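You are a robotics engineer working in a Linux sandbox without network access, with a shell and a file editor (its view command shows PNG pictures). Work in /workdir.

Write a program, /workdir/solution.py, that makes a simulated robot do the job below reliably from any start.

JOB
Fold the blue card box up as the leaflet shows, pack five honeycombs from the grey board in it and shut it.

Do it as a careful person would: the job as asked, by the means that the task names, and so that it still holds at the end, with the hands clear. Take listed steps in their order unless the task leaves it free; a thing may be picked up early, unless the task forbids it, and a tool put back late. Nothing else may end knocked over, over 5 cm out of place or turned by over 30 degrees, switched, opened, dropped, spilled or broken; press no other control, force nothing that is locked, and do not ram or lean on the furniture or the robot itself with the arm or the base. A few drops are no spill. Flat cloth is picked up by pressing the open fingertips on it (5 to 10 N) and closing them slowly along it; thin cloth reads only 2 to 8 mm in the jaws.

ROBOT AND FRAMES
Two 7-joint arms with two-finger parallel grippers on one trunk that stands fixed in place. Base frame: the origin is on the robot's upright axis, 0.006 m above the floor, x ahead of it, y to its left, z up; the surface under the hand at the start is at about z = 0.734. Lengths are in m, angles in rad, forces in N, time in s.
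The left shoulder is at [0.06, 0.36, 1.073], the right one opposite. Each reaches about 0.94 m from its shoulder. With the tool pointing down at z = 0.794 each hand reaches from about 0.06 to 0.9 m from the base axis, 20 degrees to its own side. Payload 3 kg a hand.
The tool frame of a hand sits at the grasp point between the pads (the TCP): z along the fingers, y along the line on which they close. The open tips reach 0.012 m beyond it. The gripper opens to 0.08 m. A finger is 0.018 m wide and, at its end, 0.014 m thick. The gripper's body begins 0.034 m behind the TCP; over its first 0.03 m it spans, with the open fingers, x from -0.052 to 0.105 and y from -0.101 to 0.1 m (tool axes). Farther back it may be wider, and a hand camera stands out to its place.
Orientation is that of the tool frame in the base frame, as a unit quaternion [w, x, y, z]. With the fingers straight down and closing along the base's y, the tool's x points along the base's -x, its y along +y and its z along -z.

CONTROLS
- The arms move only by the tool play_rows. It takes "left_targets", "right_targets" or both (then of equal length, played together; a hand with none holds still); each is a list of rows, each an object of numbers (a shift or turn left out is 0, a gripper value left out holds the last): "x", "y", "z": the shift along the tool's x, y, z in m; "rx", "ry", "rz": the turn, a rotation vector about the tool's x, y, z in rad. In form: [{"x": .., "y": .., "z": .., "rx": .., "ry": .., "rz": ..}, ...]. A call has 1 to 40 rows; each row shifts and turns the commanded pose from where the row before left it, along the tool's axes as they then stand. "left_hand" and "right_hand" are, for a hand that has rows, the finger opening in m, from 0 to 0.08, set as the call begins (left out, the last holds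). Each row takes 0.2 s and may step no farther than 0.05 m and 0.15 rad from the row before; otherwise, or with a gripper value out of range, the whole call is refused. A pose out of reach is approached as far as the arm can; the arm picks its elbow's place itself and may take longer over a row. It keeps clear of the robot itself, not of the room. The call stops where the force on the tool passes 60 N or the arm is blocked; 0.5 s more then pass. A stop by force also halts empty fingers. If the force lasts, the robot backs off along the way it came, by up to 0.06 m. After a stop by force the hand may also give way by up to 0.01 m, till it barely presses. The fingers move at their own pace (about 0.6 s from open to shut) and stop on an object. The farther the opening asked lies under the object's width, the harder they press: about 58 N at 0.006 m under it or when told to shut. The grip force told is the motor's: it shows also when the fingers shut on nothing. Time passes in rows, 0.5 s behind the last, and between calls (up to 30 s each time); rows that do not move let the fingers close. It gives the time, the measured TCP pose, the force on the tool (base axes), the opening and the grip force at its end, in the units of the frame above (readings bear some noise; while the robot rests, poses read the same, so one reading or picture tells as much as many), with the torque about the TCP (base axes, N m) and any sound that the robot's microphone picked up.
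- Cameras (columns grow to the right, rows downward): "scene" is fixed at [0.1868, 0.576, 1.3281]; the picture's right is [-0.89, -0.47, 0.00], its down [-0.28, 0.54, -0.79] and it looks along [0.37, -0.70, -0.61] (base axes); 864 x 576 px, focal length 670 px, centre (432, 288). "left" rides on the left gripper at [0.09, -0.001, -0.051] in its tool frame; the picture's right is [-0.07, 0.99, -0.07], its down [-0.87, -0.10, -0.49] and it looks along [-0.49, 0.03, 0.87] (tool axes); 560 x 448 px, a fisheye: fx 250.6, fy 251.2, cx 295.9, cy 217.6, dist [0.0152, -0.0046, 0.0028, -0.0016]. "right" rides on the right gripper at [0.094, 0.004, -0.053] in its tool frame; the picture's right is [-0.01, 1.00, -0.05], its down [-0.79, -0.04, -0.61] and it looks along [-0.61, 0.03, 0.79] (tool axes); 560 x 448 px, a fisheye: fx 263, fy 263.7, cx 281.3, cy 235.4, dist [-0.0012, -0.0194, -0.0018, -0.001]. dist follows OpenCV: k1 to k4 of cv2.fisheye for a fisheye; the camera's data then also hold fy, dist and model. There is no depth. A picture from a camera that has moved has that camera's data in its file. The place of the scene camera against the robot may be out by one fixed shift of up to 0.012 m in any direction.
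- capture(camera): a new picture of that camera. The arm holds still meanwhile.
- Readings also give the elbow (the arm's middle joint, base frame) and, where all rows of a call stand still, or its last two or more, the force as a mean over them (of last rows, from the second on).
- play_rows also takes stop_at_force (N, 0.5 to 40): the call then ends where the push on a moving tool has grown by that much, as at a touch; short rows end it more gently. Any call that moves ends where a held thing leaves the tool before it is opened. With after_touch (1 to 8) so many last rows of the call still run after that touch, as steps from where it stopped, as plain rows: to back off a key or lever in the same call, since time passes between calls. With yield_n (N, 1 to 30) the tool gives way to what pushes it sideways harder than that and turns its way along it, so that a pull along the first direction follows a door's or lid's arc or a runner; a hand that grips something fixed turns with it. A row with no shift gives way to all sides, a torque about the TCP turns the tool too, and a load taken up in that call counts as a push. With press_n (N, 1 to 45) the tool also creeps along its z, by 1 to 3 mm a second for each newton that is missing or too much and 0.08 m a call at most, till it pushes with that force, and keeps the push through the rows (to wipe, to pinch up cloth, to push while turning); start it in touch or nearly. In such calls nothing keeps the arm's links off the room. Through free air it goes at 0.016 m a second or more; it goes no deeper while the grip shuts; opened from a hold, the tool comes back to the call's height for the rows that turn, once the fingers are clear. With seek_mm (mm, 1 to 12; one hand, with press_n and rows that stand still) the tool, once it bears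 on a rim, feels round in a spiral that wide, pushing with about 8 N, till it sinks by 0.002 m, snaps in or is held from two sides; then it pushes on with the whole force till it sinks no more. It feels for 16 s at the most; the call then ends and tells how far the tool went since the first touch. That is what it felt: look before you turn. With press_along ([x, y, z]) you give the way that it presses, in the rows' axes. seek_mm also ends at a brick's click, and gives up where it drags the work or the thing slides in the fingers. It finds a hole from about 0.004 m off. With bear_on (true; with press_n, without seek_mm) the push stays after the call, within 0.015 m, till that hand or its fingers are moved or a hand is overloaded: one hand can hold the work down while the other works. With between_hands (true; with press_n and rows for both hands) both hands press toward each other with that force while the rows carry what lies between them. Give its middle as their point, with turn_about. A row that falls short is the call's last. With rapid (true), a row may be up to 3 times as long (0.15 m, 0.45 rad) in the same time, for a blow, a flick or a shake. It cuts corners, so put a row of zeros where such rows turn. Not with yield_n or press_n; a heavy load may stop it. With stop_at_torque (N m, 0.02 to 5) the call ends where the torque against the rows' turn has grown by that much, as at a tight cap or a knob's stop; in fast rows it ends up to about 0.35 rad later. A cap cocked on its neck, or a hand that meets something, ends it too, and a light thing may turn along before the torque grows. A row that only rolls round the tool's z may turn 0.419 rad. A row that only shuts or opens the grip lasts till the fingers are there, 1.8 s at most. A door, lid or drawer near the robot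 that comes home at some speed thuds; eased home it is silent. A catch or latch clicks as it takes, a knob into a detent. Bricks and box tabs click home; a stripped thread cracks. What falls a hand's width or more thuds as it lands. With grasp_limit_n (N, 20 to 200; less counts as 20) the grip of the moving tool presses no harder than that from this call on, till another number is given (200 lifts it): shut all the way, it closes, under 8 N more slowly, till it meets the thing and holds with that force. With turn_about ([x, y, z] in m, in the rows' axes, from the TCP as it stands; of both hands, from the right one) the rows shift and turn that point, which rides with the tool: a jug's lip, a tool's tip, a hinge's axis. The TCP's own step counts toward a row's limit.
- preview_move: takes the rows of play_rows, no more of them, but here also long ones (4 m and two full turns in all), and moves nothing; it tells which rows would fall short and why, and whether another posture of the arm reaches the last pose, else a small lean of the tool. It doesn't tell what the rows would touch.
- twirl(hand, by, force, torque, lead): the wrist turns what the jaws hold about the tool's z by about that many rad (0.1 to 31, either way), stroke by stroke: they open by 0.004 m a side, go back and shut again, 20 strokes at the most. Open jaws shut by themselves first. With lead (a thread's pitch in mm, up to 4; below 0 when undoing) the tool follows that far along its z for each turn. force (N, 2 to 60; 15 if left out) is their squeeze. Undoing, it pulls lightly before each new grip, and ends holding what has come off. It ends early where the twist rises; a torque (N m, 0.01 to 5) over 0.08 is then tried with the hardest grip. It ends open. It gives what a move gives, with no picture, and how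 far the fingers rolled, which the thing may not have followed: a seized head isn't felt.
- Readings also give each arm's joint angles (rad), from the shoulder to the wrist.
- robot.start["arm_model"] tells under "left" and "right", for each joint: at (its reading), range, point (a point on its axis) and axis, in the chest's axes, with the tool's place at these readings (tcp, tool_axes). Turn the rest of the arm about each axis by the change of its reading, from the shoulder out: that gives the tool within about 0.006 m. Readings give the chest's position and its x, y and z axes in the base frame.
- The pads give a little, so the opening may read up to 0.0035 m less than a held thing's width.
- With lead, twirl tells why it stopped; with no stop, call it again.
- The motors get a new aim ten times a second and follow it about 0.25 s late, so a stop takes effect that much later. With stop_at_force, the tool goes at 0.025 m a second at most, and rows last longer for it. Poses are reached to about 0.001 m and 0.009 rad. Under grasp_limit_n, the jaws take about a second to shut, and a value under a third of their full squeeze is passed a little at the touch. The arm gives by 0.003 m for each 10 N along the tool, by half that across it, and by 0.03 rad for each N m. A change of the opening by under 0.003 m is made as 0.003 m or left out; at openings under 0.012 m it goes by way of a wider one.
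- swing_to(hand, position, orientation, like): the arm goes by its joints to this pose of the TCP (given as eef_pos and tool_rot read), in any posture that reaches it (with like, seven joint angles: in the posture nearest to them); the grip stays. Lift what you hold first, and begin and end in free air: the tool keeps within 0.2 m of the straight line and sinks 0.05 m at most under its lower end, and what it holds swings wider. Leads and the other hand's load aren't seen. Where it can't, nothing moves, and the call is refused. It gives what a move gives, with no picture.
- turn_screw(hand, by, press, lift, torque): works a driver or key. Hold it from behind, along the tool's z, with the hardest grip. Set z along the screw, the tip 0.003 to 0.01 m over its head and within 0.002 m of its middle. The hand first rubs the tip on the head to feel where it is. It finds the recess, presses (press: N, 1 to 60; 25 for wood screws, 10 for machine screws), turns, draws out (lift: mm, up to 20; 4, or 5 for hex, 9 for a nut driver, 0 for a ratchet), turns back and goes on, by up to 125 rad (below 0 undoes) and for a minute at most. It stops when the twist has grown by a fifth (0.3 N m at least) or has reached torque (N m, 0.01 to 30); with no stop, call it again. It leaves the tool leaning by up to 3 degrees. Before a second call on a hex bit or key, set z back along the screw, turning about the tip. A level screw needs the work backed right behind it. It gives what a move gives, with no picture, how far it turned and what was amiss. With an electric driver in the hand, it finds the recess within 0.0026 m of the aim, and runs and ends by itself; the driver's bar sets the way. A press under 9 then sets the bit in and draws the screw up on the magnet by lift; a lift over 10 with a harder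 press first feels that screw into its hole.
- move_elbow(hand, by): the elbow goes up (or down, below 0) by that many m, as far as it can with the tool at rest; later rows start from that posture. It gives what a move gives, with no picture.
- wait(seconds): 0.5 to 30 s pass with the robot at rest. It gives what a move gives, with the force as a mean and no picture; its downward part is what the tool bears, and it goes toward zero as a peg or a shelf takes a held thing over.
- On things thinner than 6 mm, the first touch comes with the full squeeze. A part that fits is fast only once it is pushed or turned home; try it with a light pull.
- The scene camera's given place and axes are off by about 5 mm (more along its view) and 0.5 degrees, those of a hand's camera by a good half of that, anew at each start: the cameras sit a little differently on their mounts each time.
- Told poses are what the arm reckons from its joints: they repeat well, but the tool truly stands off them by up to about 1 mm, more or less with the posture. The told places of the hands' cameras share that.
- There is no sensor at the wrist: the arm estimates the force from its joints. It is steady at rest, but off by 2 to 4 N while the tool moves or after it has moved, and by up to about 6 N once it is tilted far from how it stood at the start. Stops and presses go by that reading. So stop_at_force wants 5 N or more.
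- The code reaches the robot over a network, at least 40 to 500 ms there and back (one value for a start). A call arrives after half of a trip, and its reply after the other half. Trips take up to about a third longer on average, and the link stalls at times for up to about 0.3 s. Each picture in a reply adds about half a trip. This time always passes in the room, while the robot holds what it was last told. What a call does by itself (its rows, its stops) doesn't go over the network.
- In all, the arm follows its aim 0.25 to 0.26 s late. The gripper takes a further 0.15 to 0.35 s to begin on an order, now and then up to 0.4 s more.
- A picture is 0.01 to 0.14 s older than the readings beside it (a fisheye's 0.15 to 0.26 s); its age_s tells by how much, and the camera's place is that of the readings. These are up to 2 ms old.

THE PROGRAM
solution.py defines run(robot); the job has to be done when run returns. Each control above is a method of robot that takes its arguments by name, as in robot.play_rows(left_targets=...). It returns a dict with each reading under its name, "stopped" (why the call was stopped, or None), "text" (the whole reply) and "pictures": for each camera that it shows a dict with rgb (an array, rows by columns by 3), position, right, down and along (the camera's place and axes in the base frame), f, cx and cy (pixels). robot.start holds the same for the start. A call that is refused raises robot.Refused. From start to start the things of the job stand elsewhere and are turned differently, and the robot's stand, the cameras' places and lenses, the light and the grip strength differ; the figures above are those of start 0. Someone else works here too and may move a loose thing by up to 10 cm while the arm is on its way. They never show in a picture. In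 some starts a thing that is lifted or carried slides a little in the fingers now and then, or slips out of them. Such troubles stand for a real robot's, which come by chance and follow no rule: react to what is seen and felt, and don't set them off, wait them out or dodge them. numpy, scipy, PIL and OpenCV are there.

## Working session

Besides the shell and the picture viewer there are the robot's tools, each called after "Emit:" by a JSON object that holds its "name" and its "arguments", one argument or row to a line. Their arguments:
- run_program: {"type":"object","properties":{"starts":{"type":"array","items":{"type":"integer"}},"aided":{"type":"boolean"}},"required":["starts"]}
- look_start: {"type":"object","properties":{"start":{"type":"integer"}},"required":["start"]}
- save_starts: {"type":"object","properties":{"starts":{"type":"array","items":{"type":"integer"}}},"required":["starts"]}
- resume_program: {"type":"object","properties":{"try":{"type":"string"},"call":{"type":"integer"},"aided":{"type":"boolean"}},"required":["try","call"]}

Start 0 reads:
t: 0.0
left_eef_pos: [0.4829, 0.0466, 0.9925]
left_tool_rot: [0.0, 0.0, 1.0, 0.0]
left_ft_force: [0.0, 0.0, 0.0]
left_wrist_torque: [0.0, 0.0, 0.0]
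left_width: 0.08
left_gripper_force: 0.0
left_joint angles: [0.527, 0.033, 0.112, 2.244, -0.005, 0.864, 0.641]
left_elbow: [0.135, 0.306, 1.386]
right_eef_pos: [0.4723, -0.4633, 1.0058]
right_tool_rot: [0.0, 0.0, 1.0, 0.0]
right_ft_force: [0.0, 0.0, 0.0]
right_wrist_torque: [0.0, 0.0, 0.0]
right_width: 0.08
right_gripper_force: 0.1
right_joint angles: [-0.265, -0.283, 0.021, 2.559, 0.007, 0.864, -0.251]
right_elbow: [0.052, -0.3559, 1.3991]
chest position: [0.0001, -0.0001, 1.0731]
chest axes: [[1.0, 0.0, 0.0], [0.0, 1.0, 0.0], [0.0, 0.0, 1.0]]
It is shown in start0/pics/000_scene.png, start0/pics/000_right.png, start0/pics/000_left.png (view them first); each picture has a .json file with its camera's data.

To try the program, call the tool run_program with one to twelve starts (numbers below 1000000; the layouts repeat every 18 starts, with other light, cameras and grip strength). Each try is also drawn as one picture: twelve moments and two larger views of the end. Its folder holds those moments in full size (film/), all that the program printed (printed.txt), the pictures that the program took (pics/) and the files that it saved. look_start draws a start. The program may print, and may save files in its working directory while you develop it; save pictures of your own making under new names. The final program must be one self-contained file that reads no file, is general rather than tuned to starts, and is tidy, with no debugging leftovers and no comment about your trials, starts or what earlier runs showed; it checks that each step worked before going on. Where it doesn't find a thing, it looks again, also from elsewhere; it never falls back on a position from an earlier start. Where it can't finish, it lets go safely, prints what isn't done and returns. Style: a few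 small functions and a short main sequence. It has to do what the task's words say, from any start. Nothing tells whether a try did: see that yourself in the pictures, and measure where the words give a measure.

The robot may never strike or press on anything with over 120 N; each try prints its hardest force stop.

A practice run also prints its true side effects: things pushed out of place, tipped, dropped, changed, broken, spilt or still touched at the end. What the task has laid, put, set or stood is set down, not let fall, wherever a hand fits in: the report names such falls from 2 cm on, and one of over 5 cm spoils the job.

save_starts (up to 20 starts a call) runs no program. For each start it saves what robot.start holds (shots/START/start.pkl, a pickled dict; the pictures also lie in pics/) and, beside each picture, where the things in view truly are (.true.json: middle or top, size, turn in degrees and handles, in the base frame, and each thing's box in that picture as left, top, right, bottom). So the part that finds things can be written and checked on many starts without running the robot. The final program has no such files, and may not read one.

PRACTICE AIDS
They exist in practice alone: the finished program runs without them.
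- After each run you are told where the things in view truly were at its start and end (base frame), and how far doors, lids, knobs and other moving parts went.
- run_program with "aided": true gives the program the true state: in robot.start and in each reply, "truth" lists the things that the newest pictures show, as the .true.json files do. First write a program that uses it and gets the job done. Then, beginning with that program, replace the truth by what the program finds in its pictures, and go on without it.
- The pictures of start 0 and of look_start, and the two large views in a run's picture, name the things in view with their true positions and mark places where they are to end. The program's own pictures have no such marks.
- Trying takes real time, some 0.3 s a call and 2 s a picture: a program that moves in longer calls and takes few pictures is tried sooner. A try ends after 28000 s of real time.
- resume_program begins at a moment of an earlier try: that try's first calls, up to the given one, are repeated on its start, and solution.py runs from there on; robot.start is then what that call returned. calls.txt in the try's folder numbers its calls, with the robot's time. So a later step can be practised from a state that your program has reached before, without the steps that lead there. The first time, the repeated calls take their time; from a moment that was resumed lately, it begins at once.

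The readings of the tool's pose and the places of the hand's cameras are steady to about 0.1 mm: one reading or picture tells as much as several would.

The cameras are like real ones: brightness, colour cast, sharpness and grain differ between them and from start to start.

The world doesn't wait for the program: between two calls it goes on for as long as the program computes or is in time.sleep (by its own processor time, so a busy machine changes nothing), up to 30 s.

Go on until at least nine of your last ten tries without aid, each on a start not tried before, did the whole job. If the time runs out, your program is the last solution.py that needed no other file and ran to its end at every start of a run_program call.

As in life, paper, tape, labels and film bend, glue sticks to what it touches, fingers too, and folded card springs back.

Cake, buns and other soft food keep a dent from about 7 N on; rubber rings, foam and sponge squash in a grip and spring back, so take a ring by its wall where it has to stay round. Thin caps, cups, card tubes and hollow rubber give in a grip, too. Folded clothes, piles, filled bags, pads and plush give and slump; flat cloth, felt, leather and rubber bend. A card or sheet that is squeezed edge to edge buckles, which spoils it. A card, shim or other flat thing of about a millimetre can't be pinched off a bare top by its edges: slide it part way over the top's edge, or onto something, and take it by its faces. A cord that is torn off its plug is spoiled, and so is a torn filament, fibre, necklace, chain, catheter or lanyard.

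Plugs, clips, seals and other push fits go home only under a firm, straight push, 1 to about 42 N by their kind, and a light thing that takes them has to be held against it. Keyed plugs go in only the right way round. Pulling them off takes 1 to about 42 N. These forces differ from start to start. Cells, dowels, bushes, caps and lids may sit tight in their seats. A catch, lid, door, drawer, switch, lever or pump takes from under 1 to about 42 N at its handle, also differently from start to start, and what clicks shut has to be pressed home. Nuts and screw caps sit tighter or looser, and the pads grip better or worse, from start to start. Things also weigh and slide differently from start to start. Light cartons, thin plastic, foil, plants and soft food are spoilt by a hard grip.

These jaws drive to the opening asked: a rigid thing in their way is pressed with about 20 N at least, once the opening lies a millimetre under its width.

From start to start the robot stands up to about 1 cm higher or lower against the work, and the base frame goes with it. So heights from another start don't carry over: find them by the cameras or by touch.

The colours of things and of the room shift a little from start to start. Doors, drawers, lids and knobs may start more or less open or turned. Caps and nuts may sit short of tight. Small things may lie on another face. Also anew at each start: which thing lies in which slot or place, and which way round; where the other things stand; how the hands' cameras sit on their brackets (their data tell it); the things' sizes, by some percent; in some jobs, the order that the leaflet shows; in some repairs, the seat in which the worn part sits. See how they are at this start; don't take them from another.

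```bash
cd /workdir; ls -laR . | head -50; cat start0/pics/*.json; nproc; free -g; python3 -c "import cv2, scipy, numpy; print(cv2.__version__, scipy.__version__, numpy.__version__)"
```

```text
.:
total 16
drwxr-xr-x  4 agent agent 4096 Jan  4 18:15 .
drwxr-xr-x 22 root  root  4096 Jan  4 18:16 ..
drwxr-xr-x  2 agent agent 4096 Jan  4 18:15 pics
drwxr-xr-x  3 agent agent 4096 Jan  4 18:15 start0

./pics:
total 8
drwxr-xr-x 2 agent agent 4096 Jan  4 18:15 .
drwxr-xr-x 4 agent agent 4096 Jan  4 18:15 ..

./start0:
total 12
drwxr-xr-x 3 agent agent 4096 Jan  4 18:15 .
drwxr-xr-x 4 agent agent 4096 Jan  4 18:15 ..
drwxr-xr-x 2 agent agent 4096 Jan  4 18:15 pics

./start0/pics:
total 1388
drwxr-xr-x 2 agent agent   4096 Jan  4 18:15 .
drwxr-xr-x 3 agent agent   4096 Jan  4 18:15 ..
-rw-r--r-- 1 agent agent    275 Jan  1  1970 000_left.json
-rw-r--r-- 1 agent agent 321496 Jan  1  1970 000_left.png
-rw-r--r-- 1 agent agent    274 Jan  1  1970 000_right.json
-rw-r--r-- 1 agent agent 373962 Jan  1  1970 000_right.png
-rw-r--r-- 1 agent agent    197 Jan  1  1970 000_scene.json
-rw-r--r-- 1 agent agent 697900 Jan  1  1970 000_scene.png
{"position": [0.3919, 0.0449, 1.0438], "right": [0.0749, 0.9944, 0.0742], "down": [0.8676, -0.1018, 0.4866], "along": [0.4915, 0.0279, -0.8705], "f": 250.6, "cx": 295.9, "cy": 217.6, "fy": 251.2, "dist": [0.0152, -0.0046, 0.0028, -0.0016], "model": "fisheye", "age_s": 0.195}{"position": [0.3785, -0.459, 1.0578], "right": [0.0136, 0.9987, 0.0494], "down": [0.7946, -0.0407, 0.6058], "along": [0.607, 0.031, -0.7941], "f": 263.0, "cx": 281.3, "cy": 235.4, "fy": 263.7, "dist": [-0.0012, -0.0194, -0.0018, -0.001], "model": "fisheye", "age_s": 0.214}{"position": [0.1868, 0.576, 1.3281], "right": [-0.8853, -0.465, 0.0], "down": [-0.2837, 0.5401, -0.7923],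 "along": [0.3684, -0.7014, -0.6101], "f": 670.1, "cx": 432.0, "cy": 288.0, "age_s": 0.113}2
               total        used        free      shared  buff/cache   available
Mem:               3           0           3           0           0           3
Swap:              0           0           0
4.12.0 1.16.1 2.3.5
```

View /workdir/start0/pics/000_scene.png

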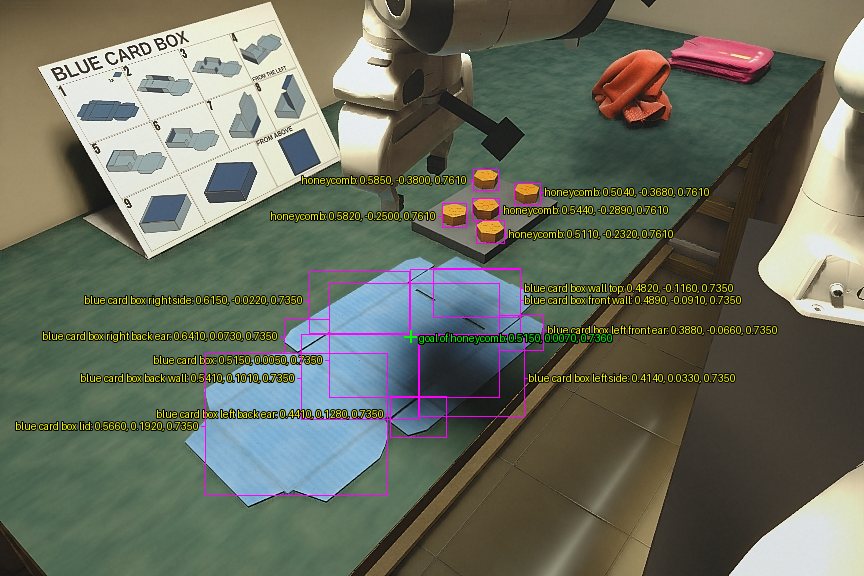

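View /workdir/start0/pics/000_right.png

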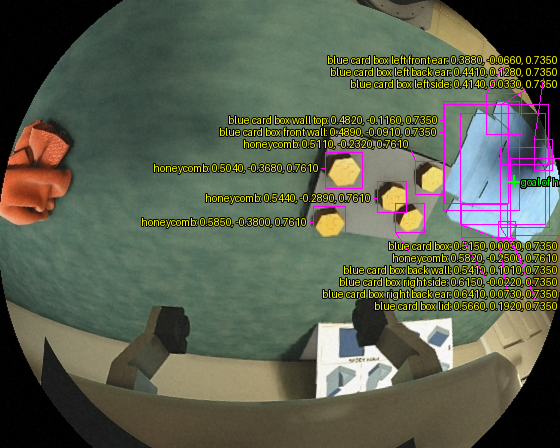

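View /workdir/start0/pics/000_left.png

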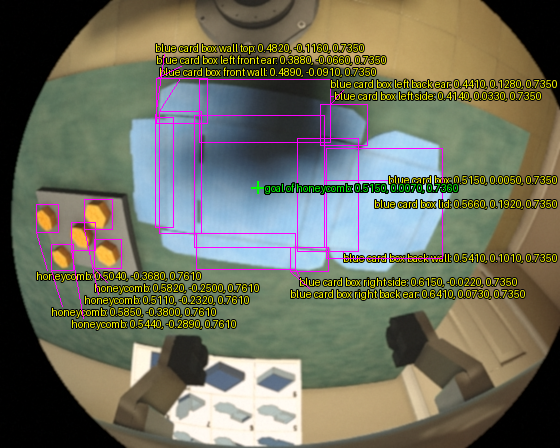

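Emit:
{"name": "save_starts", "arguments": {
  "starts": [0,1,2,3,4,5,6,7,8,9,10,11,12,13,14,15,16,17]
}}

```text
shots/0: start.pkl, pics/000_scene.true.json, pics/000_right.true.json, pics/000_left.true.json
shots/1: start.pkl, pics/000_scene.true.json, pics/000_right.true.json, pics/000_left.true.json
shots/2: start.pkl, pics/000_scene.true.json, pics/000_right.true.json, pics/000_left.true.json
shots/3: start.pkl, pics/000_scene.true.json, pics/000_right.true.json, pics/000_left.true.json
shots/4: start.pkl, pics/000_scene.true.json, pics/000_right.true.json, pics/000_left.true.json
shots/5: start.pkl, pics/000_scene.true.json, pics/000_right.true.json, pics/000_left.true.json
shots/6: start.pkl, pics/000_scene.true.json, pics/000_right.true.json, pics/000_left.true.json
shots/7: start.pkl, pics/000_scene.true.json, pics/000_right.true.json, pics/000_left.true.json
shots/8: start.pkl, pics/000_scene.true.json, pics/000_right.true.json, pics/000_left.true.json
shots/9: start.pkl, pics/000_scene.true.json, pics/000_right.true.json, pics/000_left.true.json
shots/10: start.pkl, pics/000_scene.true.json, pics/000_right.true.json, pics/000_left.true.json
shots/11: start.pkl, pics/000_scene.true.json, pics/000_right.true.json, pics/000_left.true.json
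shots/12: start.pkl, pics/000_scene.true.json, pics/000_right.true.json, pics/000_left.true.json
shots/13: start.pkl, pics/000_scene.true.json, pics/000_right.true.json, pics/000_left.true.json
shots/14: start.pkl, pics/000_scene.true.json, pics/000_right.true.json, pics/000_left.true.json
shots/15: start.pkl, pics/000_scene.true.json, pics/000_right.true.json, pics/000_left.true.json
shots/16: start.pkl, pics/000_scene.true.json, pics/000_right.true.json, pics/000_left.true.json
shots/17: start.pkl, pics/000_scene.true.json, pics/000_right.true.json, pics/000_left.true.json
```

```bash
cd /workdir; ls -R shots/0; cat shots/0/pics/000_scene.true.json; echo; cat shots/0/pics/000_left.true.json; python3 -c "
import pickle
d=pickle.load(open('shots/0/start.pkl','rb'))
for k,v in d.items():
    if k!='pictures': print(k,':',v)
print({k:list(v.keys()) for k,v in d['pictures'].items()})
"
```

```text
shots/0:
pics
start.pkl

shots/0/pics:
000_left.json
000_left.png
000_left.true.json
000_right.json
000_right.png
000_right.true.json
000_scene.json
000_scene.png
000_scene.true.json
{"time_s": 0.0, "things": [{"name": "blue card box", "centre": [0.515, 0.005, 0.735], "size": [0.163, 0.153, 0.003], "yaw": -15.0, "tilt": 0, "foot_top_z": [0.733, 0.736], "box": [329, 283, 499, 397]}, {"name": "honeycomb", "centre": [0.504, -0.368, 0.761], "size": [0.038, 0.043, 0.018], "yaw": 69.0, "tilt": 0, "foot_top_z": [0.752, 0.77], "box": [514, 183, 540, 204]}, {"name": "blue card box inside", "top": [0.515, 0.007, 0.736], "size": [0.136, 0.116], "yaw": -15.0}, {"name": "honeycomb", "centre": [0.582, -0.25, 0.761], "size": [0.038, 0.043, 0.018], "yaw": -99.0, "tilt": 0, "foot_top_z": [0.752, 0.77], "box": [442, 203, 466, 227]}, {"name": "honeycomb", "centre": [0.511, -0.232, 0.761], "size":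 [0.038, 0.043, 0.018], "yaw": 166.0, "tilt": 0, "foot_top_z": [0.752, 0.77], "box": [476, 220, 504, 243]}, {"name": "honeycomb", "centre": [0.585, -0.38, 0.761], "size": [0.038, 0.043, 0.018], "yaw": -52.0, "tilt": 0, "foot_top_z": [0.752, 0.77], "box": [473, 169, 498, 190]}, {"name": "honeycomb", "centre": [0.544, -0.289, 0.761], "size": [0.038, 0.043, 0.018], "yaw": -133.0, "tilt": 0, "foot_top_z": [0.752, 0.77], "box": [472, 198, 499, 220]}, {"name": "blue card box left side", "centre": [0.414, 0.033, 0.735], "moves": "turns", "axis": [0.26, 0.96, 0.0], "pivot": [0.436, 0.027, 0.735], "now": 0.0, "shut_open": [90.0, 0.0], "box": [419, 335, 524, 416]}, {"name": "blue card box back wall", "centre": [0.541, 0.101, 0.735], "moves": "turns", "axis": [0.96, -0.26, 0.0], "pivot": [0.535, 0.079, 0.735], "now": -0.0, "shut_open": [90.0, 0.0], "box": [301, 334, 418, 419]}, {"name": "blue card box left back ear", "centre": [0.441, 0.128, 0.735], "handles": [[0.454, 0.144, 0.735]], "moves": "turns", "axis": [0.96, -0.26, 0.0], "pivot": [0.433, 0.103, 0.735], "now": 0.0, "shut_open": [90.0, 0.0], "box": [390, 396, 446, 437]}, {"name": "blue card box front wall", "centre": [0.489, -0.091, 0.735], "moves": "turns", "axis": [-0.96, 0.26, 0.0], "pivot": [0.495, -0.069, 0.735], "now": -0.0, "shut_open": [90.0, 0.0], "box": [410, 269, 520, 334]}, {"name": "blue card box left front ear", "centre": [0.388, -0.066, 0.735], "handles": [[0.391, -0.09, 0.735]], "moves": "turns", "axis": [-0.96, 0.26, 0.0], "pivot": [0.395, -0.038, 0.735], "now": -0.0, "shut_open": [90.0, 0.0], "box": [499, 315, 543, 350]}, {"name": "blue card box right side", "centre": [0.615, -0.022, 0.735], "moves": "turns", "axis": [-0.26, -0.96, 0.0], "pivot": [0.593, -0.016, 0.735], "now": 0.0, "shut_open": [90.0, 0.0],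 "box": [309, 271, 409, 333]}, {"name": "blue card box right back ear", "centre": [0.641, 0.073, 0.735], "handles": [[0.642, 0.092, 0.735]], "moves": "turns", "axis": [0.96, -0.26, 0.0], "pivot": [0.635, 0.048, 0.735], "now": 0.0, "shut_open": [90.0, 0.0], "box": [284, 319, 329, 353]}, {"name": "blue card box wall top", "centre": [0.482, -0.116, 0.735], "moves": "turns", "axis": [-0.96, 0.26, 0.0], "pivot": [0.483, -0.112, 0.735], "now": -0.0, "shut_open": [90.0, 0.0], "box": [433, 268, 520, 317]}, {"name": "blue card box lid", "centre": [0.566, 0.192, 0.735], "moves": "turns", "axis": [0.96, -0.26, 0.0], "pivot": [0.547, 0.122, 0.735], "now": 0.0, "shut_open": [90.0, 0.0], "box": [205, 353, 387, 495]}]}
{"time_s": 0.0, "things": [{"name": "blue card box", "centre": [0.515, 0.005, 0.735], "size": [0.163, 0.153, 0.003], "yaw": -15.0, "tilt": 0, "foot_top_z": [0.733, 0.736], "box": [194, 115, 324, 247]}, {"name": "honeycomb", "centre": [0.504, -0.368, 0.761], "size": [0.038, 0.043, 0.018], "yaw": 69.0, "tilt": 0, "foot_top_z": [0.752, 0.77], "box": [36, 204, 58, 232]}, {"name": "blue card box inside", "top": [0.515, 0.007, 0.736], "size": [0.136, 0.116], "yaw": -15.0}, {"name": "honeycomb", "centre": [0.582, -0.25, 0.761], "size": [0.038, 0.043, 0.018], "yaw": -99.0, "tilt": 0, "foot_top_z": [0.752, 0.77], "box": [94, 239, 121, 268]}, {"name": "honeycomb", "centre": [0.511, -0.232, 0.761], "size": [0.038, 0.043, 0.018], "yaw": 166.0, "tilt": 0, "foot_top_z": [0.752, 0.77], "box": [84, 199, 112, 229]}, {"name": "honeycomb", "centre": [0.585, -0.38, 0.761], "size": [0.038, 0.043, 0.018], "yaw": -52.0, "tilt": 0, "foot_top_z": [0.752, 0.77], "box": [51, 244, 73, 270]}, {"name": "honeycomb", "centre": [0.544, -0.289, 0.761], "size": [0.038, 0.043, 0.018], "yaw": -133.0, "tilt":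 0, "foot_top_z": [0.752, 0.77], "box": [71, 222, 95, 250]}, {"name": "blue card box left side", "centre": [0.414, 0.033, 0.735], "moves": "turns", "axis": [0.26, 0.96, 0.0], "pivot": [0.436, 0.027, 0.735], "now": 0.0, "shut_open": [90.0, 0.0], "box": [199, 79, 330, 142]}, {"name": "blue card box back wall", "centre": [0.541, 0.101, 0.735], "moves": "turns", "axis": [0.96, -0.26, 0.0], "pivot": [0.535, 0.079, 0.735], "now": -0.0, "shut_open": [90.0, 0.0], "box": [297, 138, 358, 251]}, {"name": "blue card box left back ear", "centre": [0.441, 0.128, 0.735], "handles": [[0.454, 0.144, 0.735]], "moves": "turns", "axis": [0.96, -0.26, 0.0], "pivot": [0.433, 0.103, 0.735], "now": 0.0, "shut_open": [90.0, 0.0], "box": [320, 104, 367, 145]}, {"name": "blue card box front wall", "centre": [0.489, -0.091, 0.735], "moves": "turns", "axis": [-0.96, 0.26, 0.0], "pivot": [0.495, -0.069, 0.735], "now": -0.0, "shut_open": [90.0, 0.0], "box": [159, 111, 201, 233]}, {"name": "blue card box left front ear", "centre": [0.388, -0.066, 0.735], "handles": [[0.391, -0.09, 0.735]], "moves": "turns", "axis": [-0.96, 0.26, 0.0], "pivot": [0.395, -0.038, 0.735], "now": -0.0, "shut_open": [90.0, 0.0], "box": [156, 78, 207, 123]}, {"name": "blue card box right side", "centre": [0.615, -0.022, 0.735], "moves": "turns", "axis": [-0.26, -0.96, 0.0], "pivot": [0.593, -0.016, 0.735], "now": 0.0, "shut_open": [90.0, 0.0], "box": [196, 233, 295, 269]}, {"name": "blue card box right back ear", "centre": [0.641, 0.073, 0.735], "handles": [[0.642, 0.092, 0.735]], "moves": "turns", "axis": [0.96, -0.26, 0.0], "pivot": [0.635, 0.048, 0.735], "now": 0.0, "shut_open": [90.0, 0.0], "box": [290, 247, 328, 271]}, {"name": "blue card box wall top", "centre": [0.482, -0.116, 0.735], "moves": "turns", "axis": [-0.96, 0.26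, 0.0], "pivot": [0.483, -0.112, 0.735], "now": -0.0, "shut_open": [90.0, 0.0], "box": [155, 117, 173, 227]}, {"name": "blue card box lid", "centre": [0.566, 0.192, 0.735], "moves": "turns", "axis": [0.96, -0.26, 0.0], "pivot": [0.547, 0.122, 0.735], "now": 0.0, "shut_open": [90.0, 0.0], "box": [326, 148, 442, 258]}]}stopped : None
text : t: 0.0
left_eef_pos: [0.4829, 0.0466, 0.9925]
left_tool_rot: [0.0, 0.0, 1.0, 0.0]
left_ft_force: [0.0, 0.0, 0.0]
left_wrist_torque: [0.0, 0.0, 0.0]
left_width: 0.08
left_gripper_force: 0.0
left_joint angles: [0.527, 0.033, 0.112, 2.244, -0.005, 0.864, 0.641]
left_elbow: [0.135, 0.306, 1.386]
right_eef_pos: [0.4723, -0.4633, 1.0058]
right_tool_rot: [0.0, 0.0, 1.0, 0.0]
right_ft_force: [0.0, 0.0, 0.0]
right_wrist_torque: [0.0, 0.0, 0.0]
right_width: 0.08
right_gripper_force: 0.1
right_joint angles: [-0.265, -0.283, 0.021, 2.559, 0.007, 0.864, -0.251]
right_elbow: [0.052, -0.3559, 1.3991]
chest position: [0.0001, -0.0001, 1.0731]
chest axes: [[1.0, 0.0, 0.0], [0.0, 1.0, 0.0], [0.0, 0.0, 1.0]]
t : 0.0
left_eef_pos : [0.4829, 0.0466, 0.9925]
left_tool_rot : [0.0, 0.0, 1.0, 0.0]
left_ft_force : [0.0, 0.0, 0.0]
left_wrist_torque : [0.0, 0.0, 0.0]
left_width : 0.08
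left_gripper_force : 0.0
left_joint angles : [0.527, 0.033, 0.112, 2.244, -0.005, 0.864, 0.641]
left_elbow : [0.135, 0.306, 1.386]
right_eef_pos : [0.4723, -0.4633, 1.0058]
right_tool_rot : [0.0, 0.0, 1.0, 0.0]
right_ft_force : [0.0, 0.0, 0.0]
right_wrist_torque : [0.0, 0.0, 0.0]
right_width : 0.08
right_gripper_force : 0.1
right_joint angles : [-0.265, -0.283, 0.021, 2.559, 0.007, 0.864, -0.251]
right_elbow : [0.052, -0.3559, 1.3991]
chest position : [0.0001, -0.0001, 1.0731]
chest axes : [[1.0, 0.0, 0.0], [0.0, 1.0, 0.0], [0.0, 0.0, 1.0]]
arm_model : {'left': {'at': [0.52744, 0.03264, 0.11083, 2.24502, -0.00524, 0.86359, 0.64088], 'range': [[-2.86234, 2.86234], [-1.72788, 1.72788], [-2.86234, 2.86234], [0.10472, 3.03687], [-2.86234, 2.86234], [-0.57596, 3.12414], [-3.64774, 2.07694]], 'point': [[0.06, 0.36, 0.0], [0.06, 0.36, 0.0], [0.0689, 0.3548, 0.3158], [0.1351, 0.3057, 0.3132], [0.4123, 0.0992, 0.1266], [0.4123, 0.0992, 0.1266], [0.4828, 0.0465, 0.0196]], 'axis': [[0.0, 0.0, -1.0], [0.5034, 0.8641, 0.0], [-0.0282, 0.0164, -0.9995], [0.5958, 0.8031, -0.0036], [-0.6094, 0.455, 0.6493], [0.5985, 0.8011, 0.0003], [-0.0006, 0.0, 1.0]], 'slides': [False, False, False, False, False, False, False], 'tcp': [0.4829, 0.0465, -0.0804], 'tool_axes': [[-1.0, 0.0008, -0.0006], [0.0008, 1.0, 0.0], [0.0006, 0.0, -1.0]]}, 'right': {'at': [-0.26599, -0.28187, 0.02025, 2.55918, 0.00733, 0.86394, -0.2522], 'range': [[-2.86234, 2.86234], [-1.72788, 1.72788], [-2.86234, 2.86234], [0.10472, 3.03687], [-2.86234, 2.86234], [-0.57596, 3.12414], [-3.64774, 2.07694]], 'point': [[0.06, -0.36, 0.0], [0.06, -0.36, 0.0], [-0.0248, -0.3369, 0.3035], [0.0521, -0.3561, 0.3265], [0.387, -0.4415, 0.1399], [0.387, -0.4415, 0.1399], [0.4723, -0.4634, 0.0329]], 'axis': [[0.0, 0.0, 1.0], [0.2628, 0.9648,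 0.0], [-0.2684, 0.0731, 0.9605], [0.2441, 0.9697, -0.0056], [0.7367, -0.1892, -0.6492], [0.2487, 0.9686, 0.0], [0.0002, -0.0001, -1.0]], 'slides': [False, False, False, False, False, False, False], 'tcp': [0.4723, -0.4634, -0.0671], 'tool_axes': [[-1.0, -0.0008, -0.0002], [-0.0008, 1.0, -0.0001], [0.0002, -0.0001, -1.0]]}}
{'scene': ['position', 'right', 'down', 'along', 'f', 'cx', 'cy', 'age_s', 'rgb'], 'right': ['position', 'right', 'down', 'along', 'f', 'cx', 'cy', 'fy', 'dist', 'model', 'age_s', 'rgb'], 'left': ['position', 'right', 'down', 'along', 'f', 'cx', 'cy', 'fy', 'dist', 'model', 'age_s', 'rgb']}
```

View /workdir/shots/0/pics/000_scene.png

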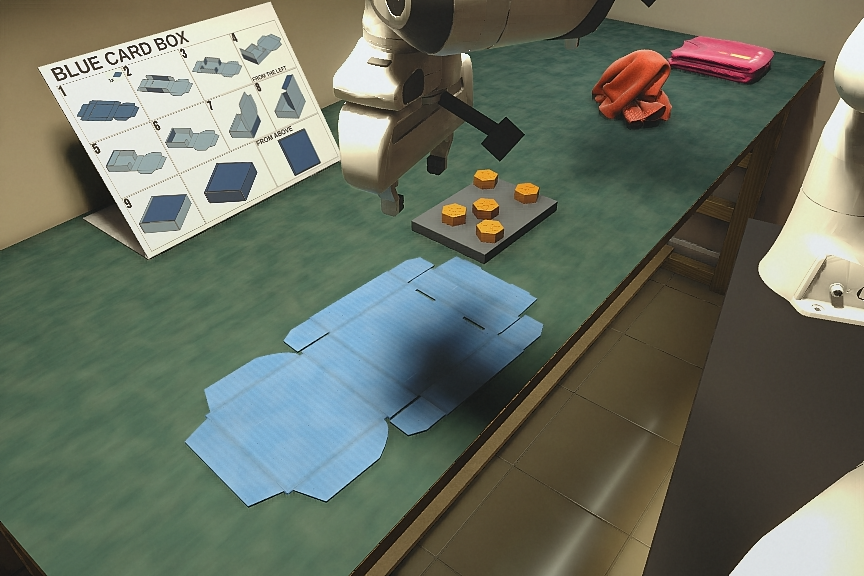

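```bash
cd /workdir; mkdir -p v; python3 -c "
from PIL import Image
import json
im=Image.open('shots/0/pics/000_scene.png').crop((30,0,350,270)).resize((1280,1080),Image.LANCZOS); im.save('v/a.png')
W=Image.new('RGB',(432*4,288*5))
for i in range(18):
    W.paste(Image.open(f'shots/{i}/pics/000_scene.png').resize((432,288),Image.LANCZOS),((i%4)*432,(i//4)*288))
W.save('v/b.png')
import pickle
for i in range(18):
    d=pickle.load(open(f'shots/{i}/start.pkl','rb'))
    T={}
    for c in ['scene','left','right']:
        for t in json.load(open(f'shots/{i}/pics/000_{c}.true.json'))['things']:
            T[(t['name'],tuple(t.get('centre',[0])))]=t
    b=[t for t in T.values() if t['name']=='blue card box'][0]
    h=[t for t in T.values() if t['name']=='honeycomb']
    print(i,b['centre'],b['size'],b['yaw'],len(h),h[0]['size'],[x['centre'][:2] for x in h],h[0]['foot_top_z'],d['left_eef_pos'],d['right_eef_pos'],d['pictures']['scene']['position'])
    print(sorted(set(t['name'].replace('blue card box ','') for t in T.values())))
"
```

```text
0 [0.515, 0.005, 0.735] [0.163, 0.153, 0.003] -15.0 5 [0.038, 0.043, 0.018] [[0.504, -0.368], [0.582, -0.25], [0.511, -0.232], [0.585, -0.38], [0.544, -0.289]] [0.752, 0.77] [0.4829, 0.0466, 0.9925] [0.4723, -0.4633, 1.0058] [0.1868 0.576  1.3281]
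['back wall', 'blue card box', 'front wall', 'honeycomb', 'inside', 'left back ear', 'left front ear', 'left side', 'lid', 'right back ear', 'right side', 'wall top']
1 [0.577, 0.007, 0.742] [0.163, 0.153, 0.003] 19.0 5 [0.034, 0.039, 0.017] [[0.626, -0.287], [0.6, -0.235], [0.571, -0.332], [0.72, -0.278], [0.697, -0.35]] [0.757, 0.775] [0.4072, 0.0508, 1.0745] [0.4227, -0.3126, 1.0818] [ 0.5615 -0.7834  1.4364]
['back wall', 'blue card box', 'front wall', 'grey board', 'honeycomb', 'inside', 'left back ear', 'left front ear', 'left lid wing', 'left side', 'lid', 'lid flap']
2 [0.599, 0.105, 0.75] [0.163, 0.153, 0.003] -131.0 5 [0.038, 0.044, 0.018] [[0.604, -0.256], [0.537, -0.099], [0.51, -0.154], [0.563, -0.193], [0.665, -0.212]] [0.766, 0.784] [0.635, 0.1713, 0.9892] [0.517, -0.4098, 1.0138] [0.3277 0.6688 1.4142]
['back wall', 'blue card box', 'front wall', 'honeycomb', 'inner wall', 'inside', 'left back ear', 'left front ear', 'left side', 'right front ear', 'right side', 'wall top']
3 [0.395, 0.293, 0.738] [0.163, 0.153, 0.003] 9.0 5 [0.037, 0.043, 0.018] [[0.647, -0.04], [0.628, 0.027], [0.478, 0.017], [0.5, -0.035], [0.567, -0.013]] [0.756, 0.774] [0.5953, 0.3372, 1.01] [0.6473, -0.2206, 1.0767] [0.1101 0.7339 1.5421]
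['back wall', 'blue card box', 'box leaflet', 'front wall', 'honeycomb', 'inner wall', 'inside', 'right back ear', 'right front ear', 'right lid wing', 'right side', 'wall top']
4 [0.573, -0.001, 0.736] [0.163, 0.153, 0.003] 28.0 5 [0.036, 0.042, 0.019] [[0.355, -0.406], [0.486, -0.268], [0.434, -0.337], [0.335, -0.356], [0.519, -0.343]] [0.753, 0.772] [0.6245, -0.0089, 1.0036] [0.4035, -0.437, 1.064] [0.2424 0.682  1.377 ]
['back wall', 'blue card box', 'front wall', 'honeycomb', 'inner wall', 'inside', 'left front ear', 'left side', 'right back ear', 'right front ear', 'right side', 'wall top']
5 [0.485, 0.137, 0.736] [0.163, 0.153, 0.003] -53.0 5 [0.035, 0.04, 0.019] [[0.464, -0.134], [0.501, -0.078], [0.491, -0.228], [0.572, -0.122], [0.422, -0.186]] [0.754, 0.773] [0.6676, 0.1338, 1.0079] [0.5421, -0.2857, 0.9684] [0.2448 0.6582 1.4291]
['back wall', 'blue card box', 'box leaflet', 'grey board', 'honeycomb', 'inside', 'left lid wing', 'lid', 'lid flap', 'right back ear', 'right lid wing', 'right side']
6 [0.462, 0.156, 0.736] [0.163, 0.153, 0.003] 47.0 5 [0.037, 0.043, 0.019] [[0.429, -0.228], [0.456, -0.114], [0.453, -0.171], [0.507, -0.223], [0.381, -0.114]] [0.753, 0.772] [0.6577, 0.1927, 1.0275] [0.5676, -0.3025, 1.0015] [0.1376 0.7863 1.361 ]
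['blue card box', 'box leaflet', 'front wall', 'grey board', 'honeycomb', 'inner wall', 'inside', 'left front ear', 'right back ear', 'right front ear', 'right side', 'wall top']
7 [0.548, 0.087, 0.738] [0.163, 0.153, 0.003] -98.0 5 [0.038, 0.044, 0.019] [[0.594, -0.185], [0.64, -0.232], [0.591, -0.26], [0.563, -0.137], [0.626, -0.103]] [0.754, 0.773] [0.4797, 0.0744, 0.9741] [0.5339, -0.4177, 1.0382] [0.6662 0.4794 1.5751]
['back wall', 'blue card box', 'front wall', 'honeycomb', 'inner wall', 'inside', 'left front ear', 'left side', 'right back ear', 'right front ear', 'right side', 'wall top']
8 [0.67, 0.211, 0.746] [0.163, 0.153, 0.003] -18.0 5 [0.037, 0.043, 0.017] [[0.703, -0.108], [0.628, -0.212], [0.622, -0.143], [0.65, -0.095], [0.562, -0.17]] [0.763, 0.779] [0.6063, 0.1854, 0.9983] [0.4653, -0.2307, 1.0689] [0.5212 0.5541 2.0736]
['back wall', 'blue card box', 'front wall', 'honeycomb', 'inner wall', 'inside', 'left back ear', 'left front ear', 'left side', 'right front ear', 'right side', 'wall top']
9 [0.51, 0.278, 0.743] [0.163, 0.153, 0.003] -75.0 5 [0.035, 0.04, 0.017] [[0.582, -0.042], [0.444, -0.068], [0.485, -0.12], [0.511, -0.042], [0.561, 0.006]] [0.759, 0.775] [0.5073, 0.2187, 1.0136] [0.6526, -0.2038, 1.0548] [0.1867 0.6815 1.5157]
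['back wall', 'blue card box', 'front wall', 'honeycomb', 'inner wall', 'inside', 'left front ear', 'left side', 'right back ear', 'right front ear', 'right side', 'wall top']
10 [0.441, 0.193, 0.732] [0.163, 0.153, 0.003] -48.0 5 [0.033, 0.039, 0.019] [[0.529, -0.134], [0.624, -0.266], [0.674, -0.164], [0.562, -0.199], [0.496, -0.206]] [0.749, 0.768] [0.5791, 0.183, 1.0045] [0.4584, -0.2592, 1.0548] [ 0.3146 -0.5887  1.4123]
['back wall', 'blue card box', 'grey board', 'honeycomb', 'inside', 'left back ear', 'lid', 'lid flap', 'right back ear', 'right front ear', 'right lid wing', 'right side']
11 [0.438, 0.039, 0.744] [0.163, 0.153, 0.003] -85.0 5 [0.034, 0.04, 0.019] [[0.52, -0.158], [0.473, -0.211], [0.615, -0.244], [0.526, -0.228], [0.57, -0.295]] [0.761, 0.78] [0.5466, 0.1013, 0.9826] [0.4078, -0.3361, 1.0135] [ 0.3174 -0.2701  1.7696]
['back wall', 'blue card box', 'honeycomb', 'inside', 'left back ear', 'left lid wing', 'left side', 'lid', 'lid flap', 'right back ear', 'right lid wing', 'right side']
12 [0.539, 0.004, 0.749] [0.163, 0.153, 0.003] -115.0 5 [0.034, 0.039, 0.018] [[0.541, -0.218], [0.614, -0.287], [0.494, -0.35], [0.505, -0.298], [0.459, -0.284]] [0.766, 0.783] [0.618, -0.0187, 1.0698] [0.3552, -0.3972, 1.074] [0.4898 0.7046 1.8822]
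['back wall', 'blue card box', 'front wall', 'honeycomb', 'inside', 'left back ear', 'left lid wing', 'left side', 'lid', 'right back ear', 'right lid wing', 'right side']
13 [0.506, -0.126, 0.743] [0.163, 0.153, 0.003] -140.0 5 [0.039, 0.045, 0.017] [[0.42, -0.413], [0.413, -0.332], [0.372, -0.286], [0.504, -0.358], [0.331, -0.322]] [0.761, 0.778] [0.6129, -0.0462, 1.0616] [0.4021, -0.5644, 0.9802] [0.5146 0.5935 1.8069]
['back wall', 'blue card box', 'front wall', 'grey board', 'honeycomb', 'inside', 'left back ear', 'left front ear', 'left lid wing', 'left side', 'right lid wing', 'wall top']
14 [0.471, 0.016, 0.75] [0.163, 0.153, 0.003] -91.0 5 [0.035, 0.041, 0.019] [[0.435, -0.172], [0.533, -0.149], [0.549, -0.21], [0.437, -0.229], [0.488, -0.216]] [0.766, 0.786] [0.4081, 0.0468, 1.0515] [0.443, -0.2939, 1.0077] [-0.0059  0.597   1.4546]
['back wall', 'blue card box', 'front wall', 'grey board', 'honeycomb', 'inner wall', 'inside', 'left front ear', 'left side', 'right front ear', 'right side', 'wall top']
15 [0.441, 0.294, 0.742] [0.163, 0.153, 0.003] -21.0 5 [0.037, 0.043, 0.017] [[0.539, -0.089], [0.475, -0.083], [0.459, 0.022], [0.495, -0.143], [0.379, -0.042]] [0.759, 0.776] [0.4446, 0.3002, 1.0295] [0.6257, -0.1846, 1.0173] [0.1328 0.8585 1.4076]
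['back wall', 'blue card box', 'front wall', 'honeycomb', 'inside', 'left back ear', 'left front ear', 'left side', 'right back ear', 'right front ear', 'right side', 'wall top']
16 [0.519, 0.053, 0.732] [0.163, 0.153, 0.003] -101.0 5 [0.035, 0.04, 0.019] [[0.451, -0.26], [0.435, -0.097], [0.46, -0.158], [0.495, -0.109], [0.411, -0.233]] [0.748, 0.767] [0.5157, 0.1407, 1.061] [0.5621, -0.37, 0.9845] [0.139  0.7783 1.7238]
['back wall', 'blue card box', 'front wall', 'grey board', 'honeycomb', 'inner wall', 'inside', 'left back ear', 'left front ear', 'left side', 'right side', 'wall top']
17 [0.546, 0.086, 0.743] [0.163, 0.153, 0.003] -101.0 5 [0.038, 0.043, 0.017] [[0.446, -0.258], [0.572, -0.174], [0.502, -0.131], [0.412, -0.213], [0.495, -0.211]] [0.759, 0.776] [0.6084, 0.1499, 0.9754] [0.5909, -0.3656, 1.013] [-0.0154  0.8534  1.6669]
['back wall', 'blue card box', 'front wall', 'honeycomb', 'inside', 'left back ear', 'left front ear', 'left lid wing', 'left side', 'lid', 'right back ear', 'right side']
```

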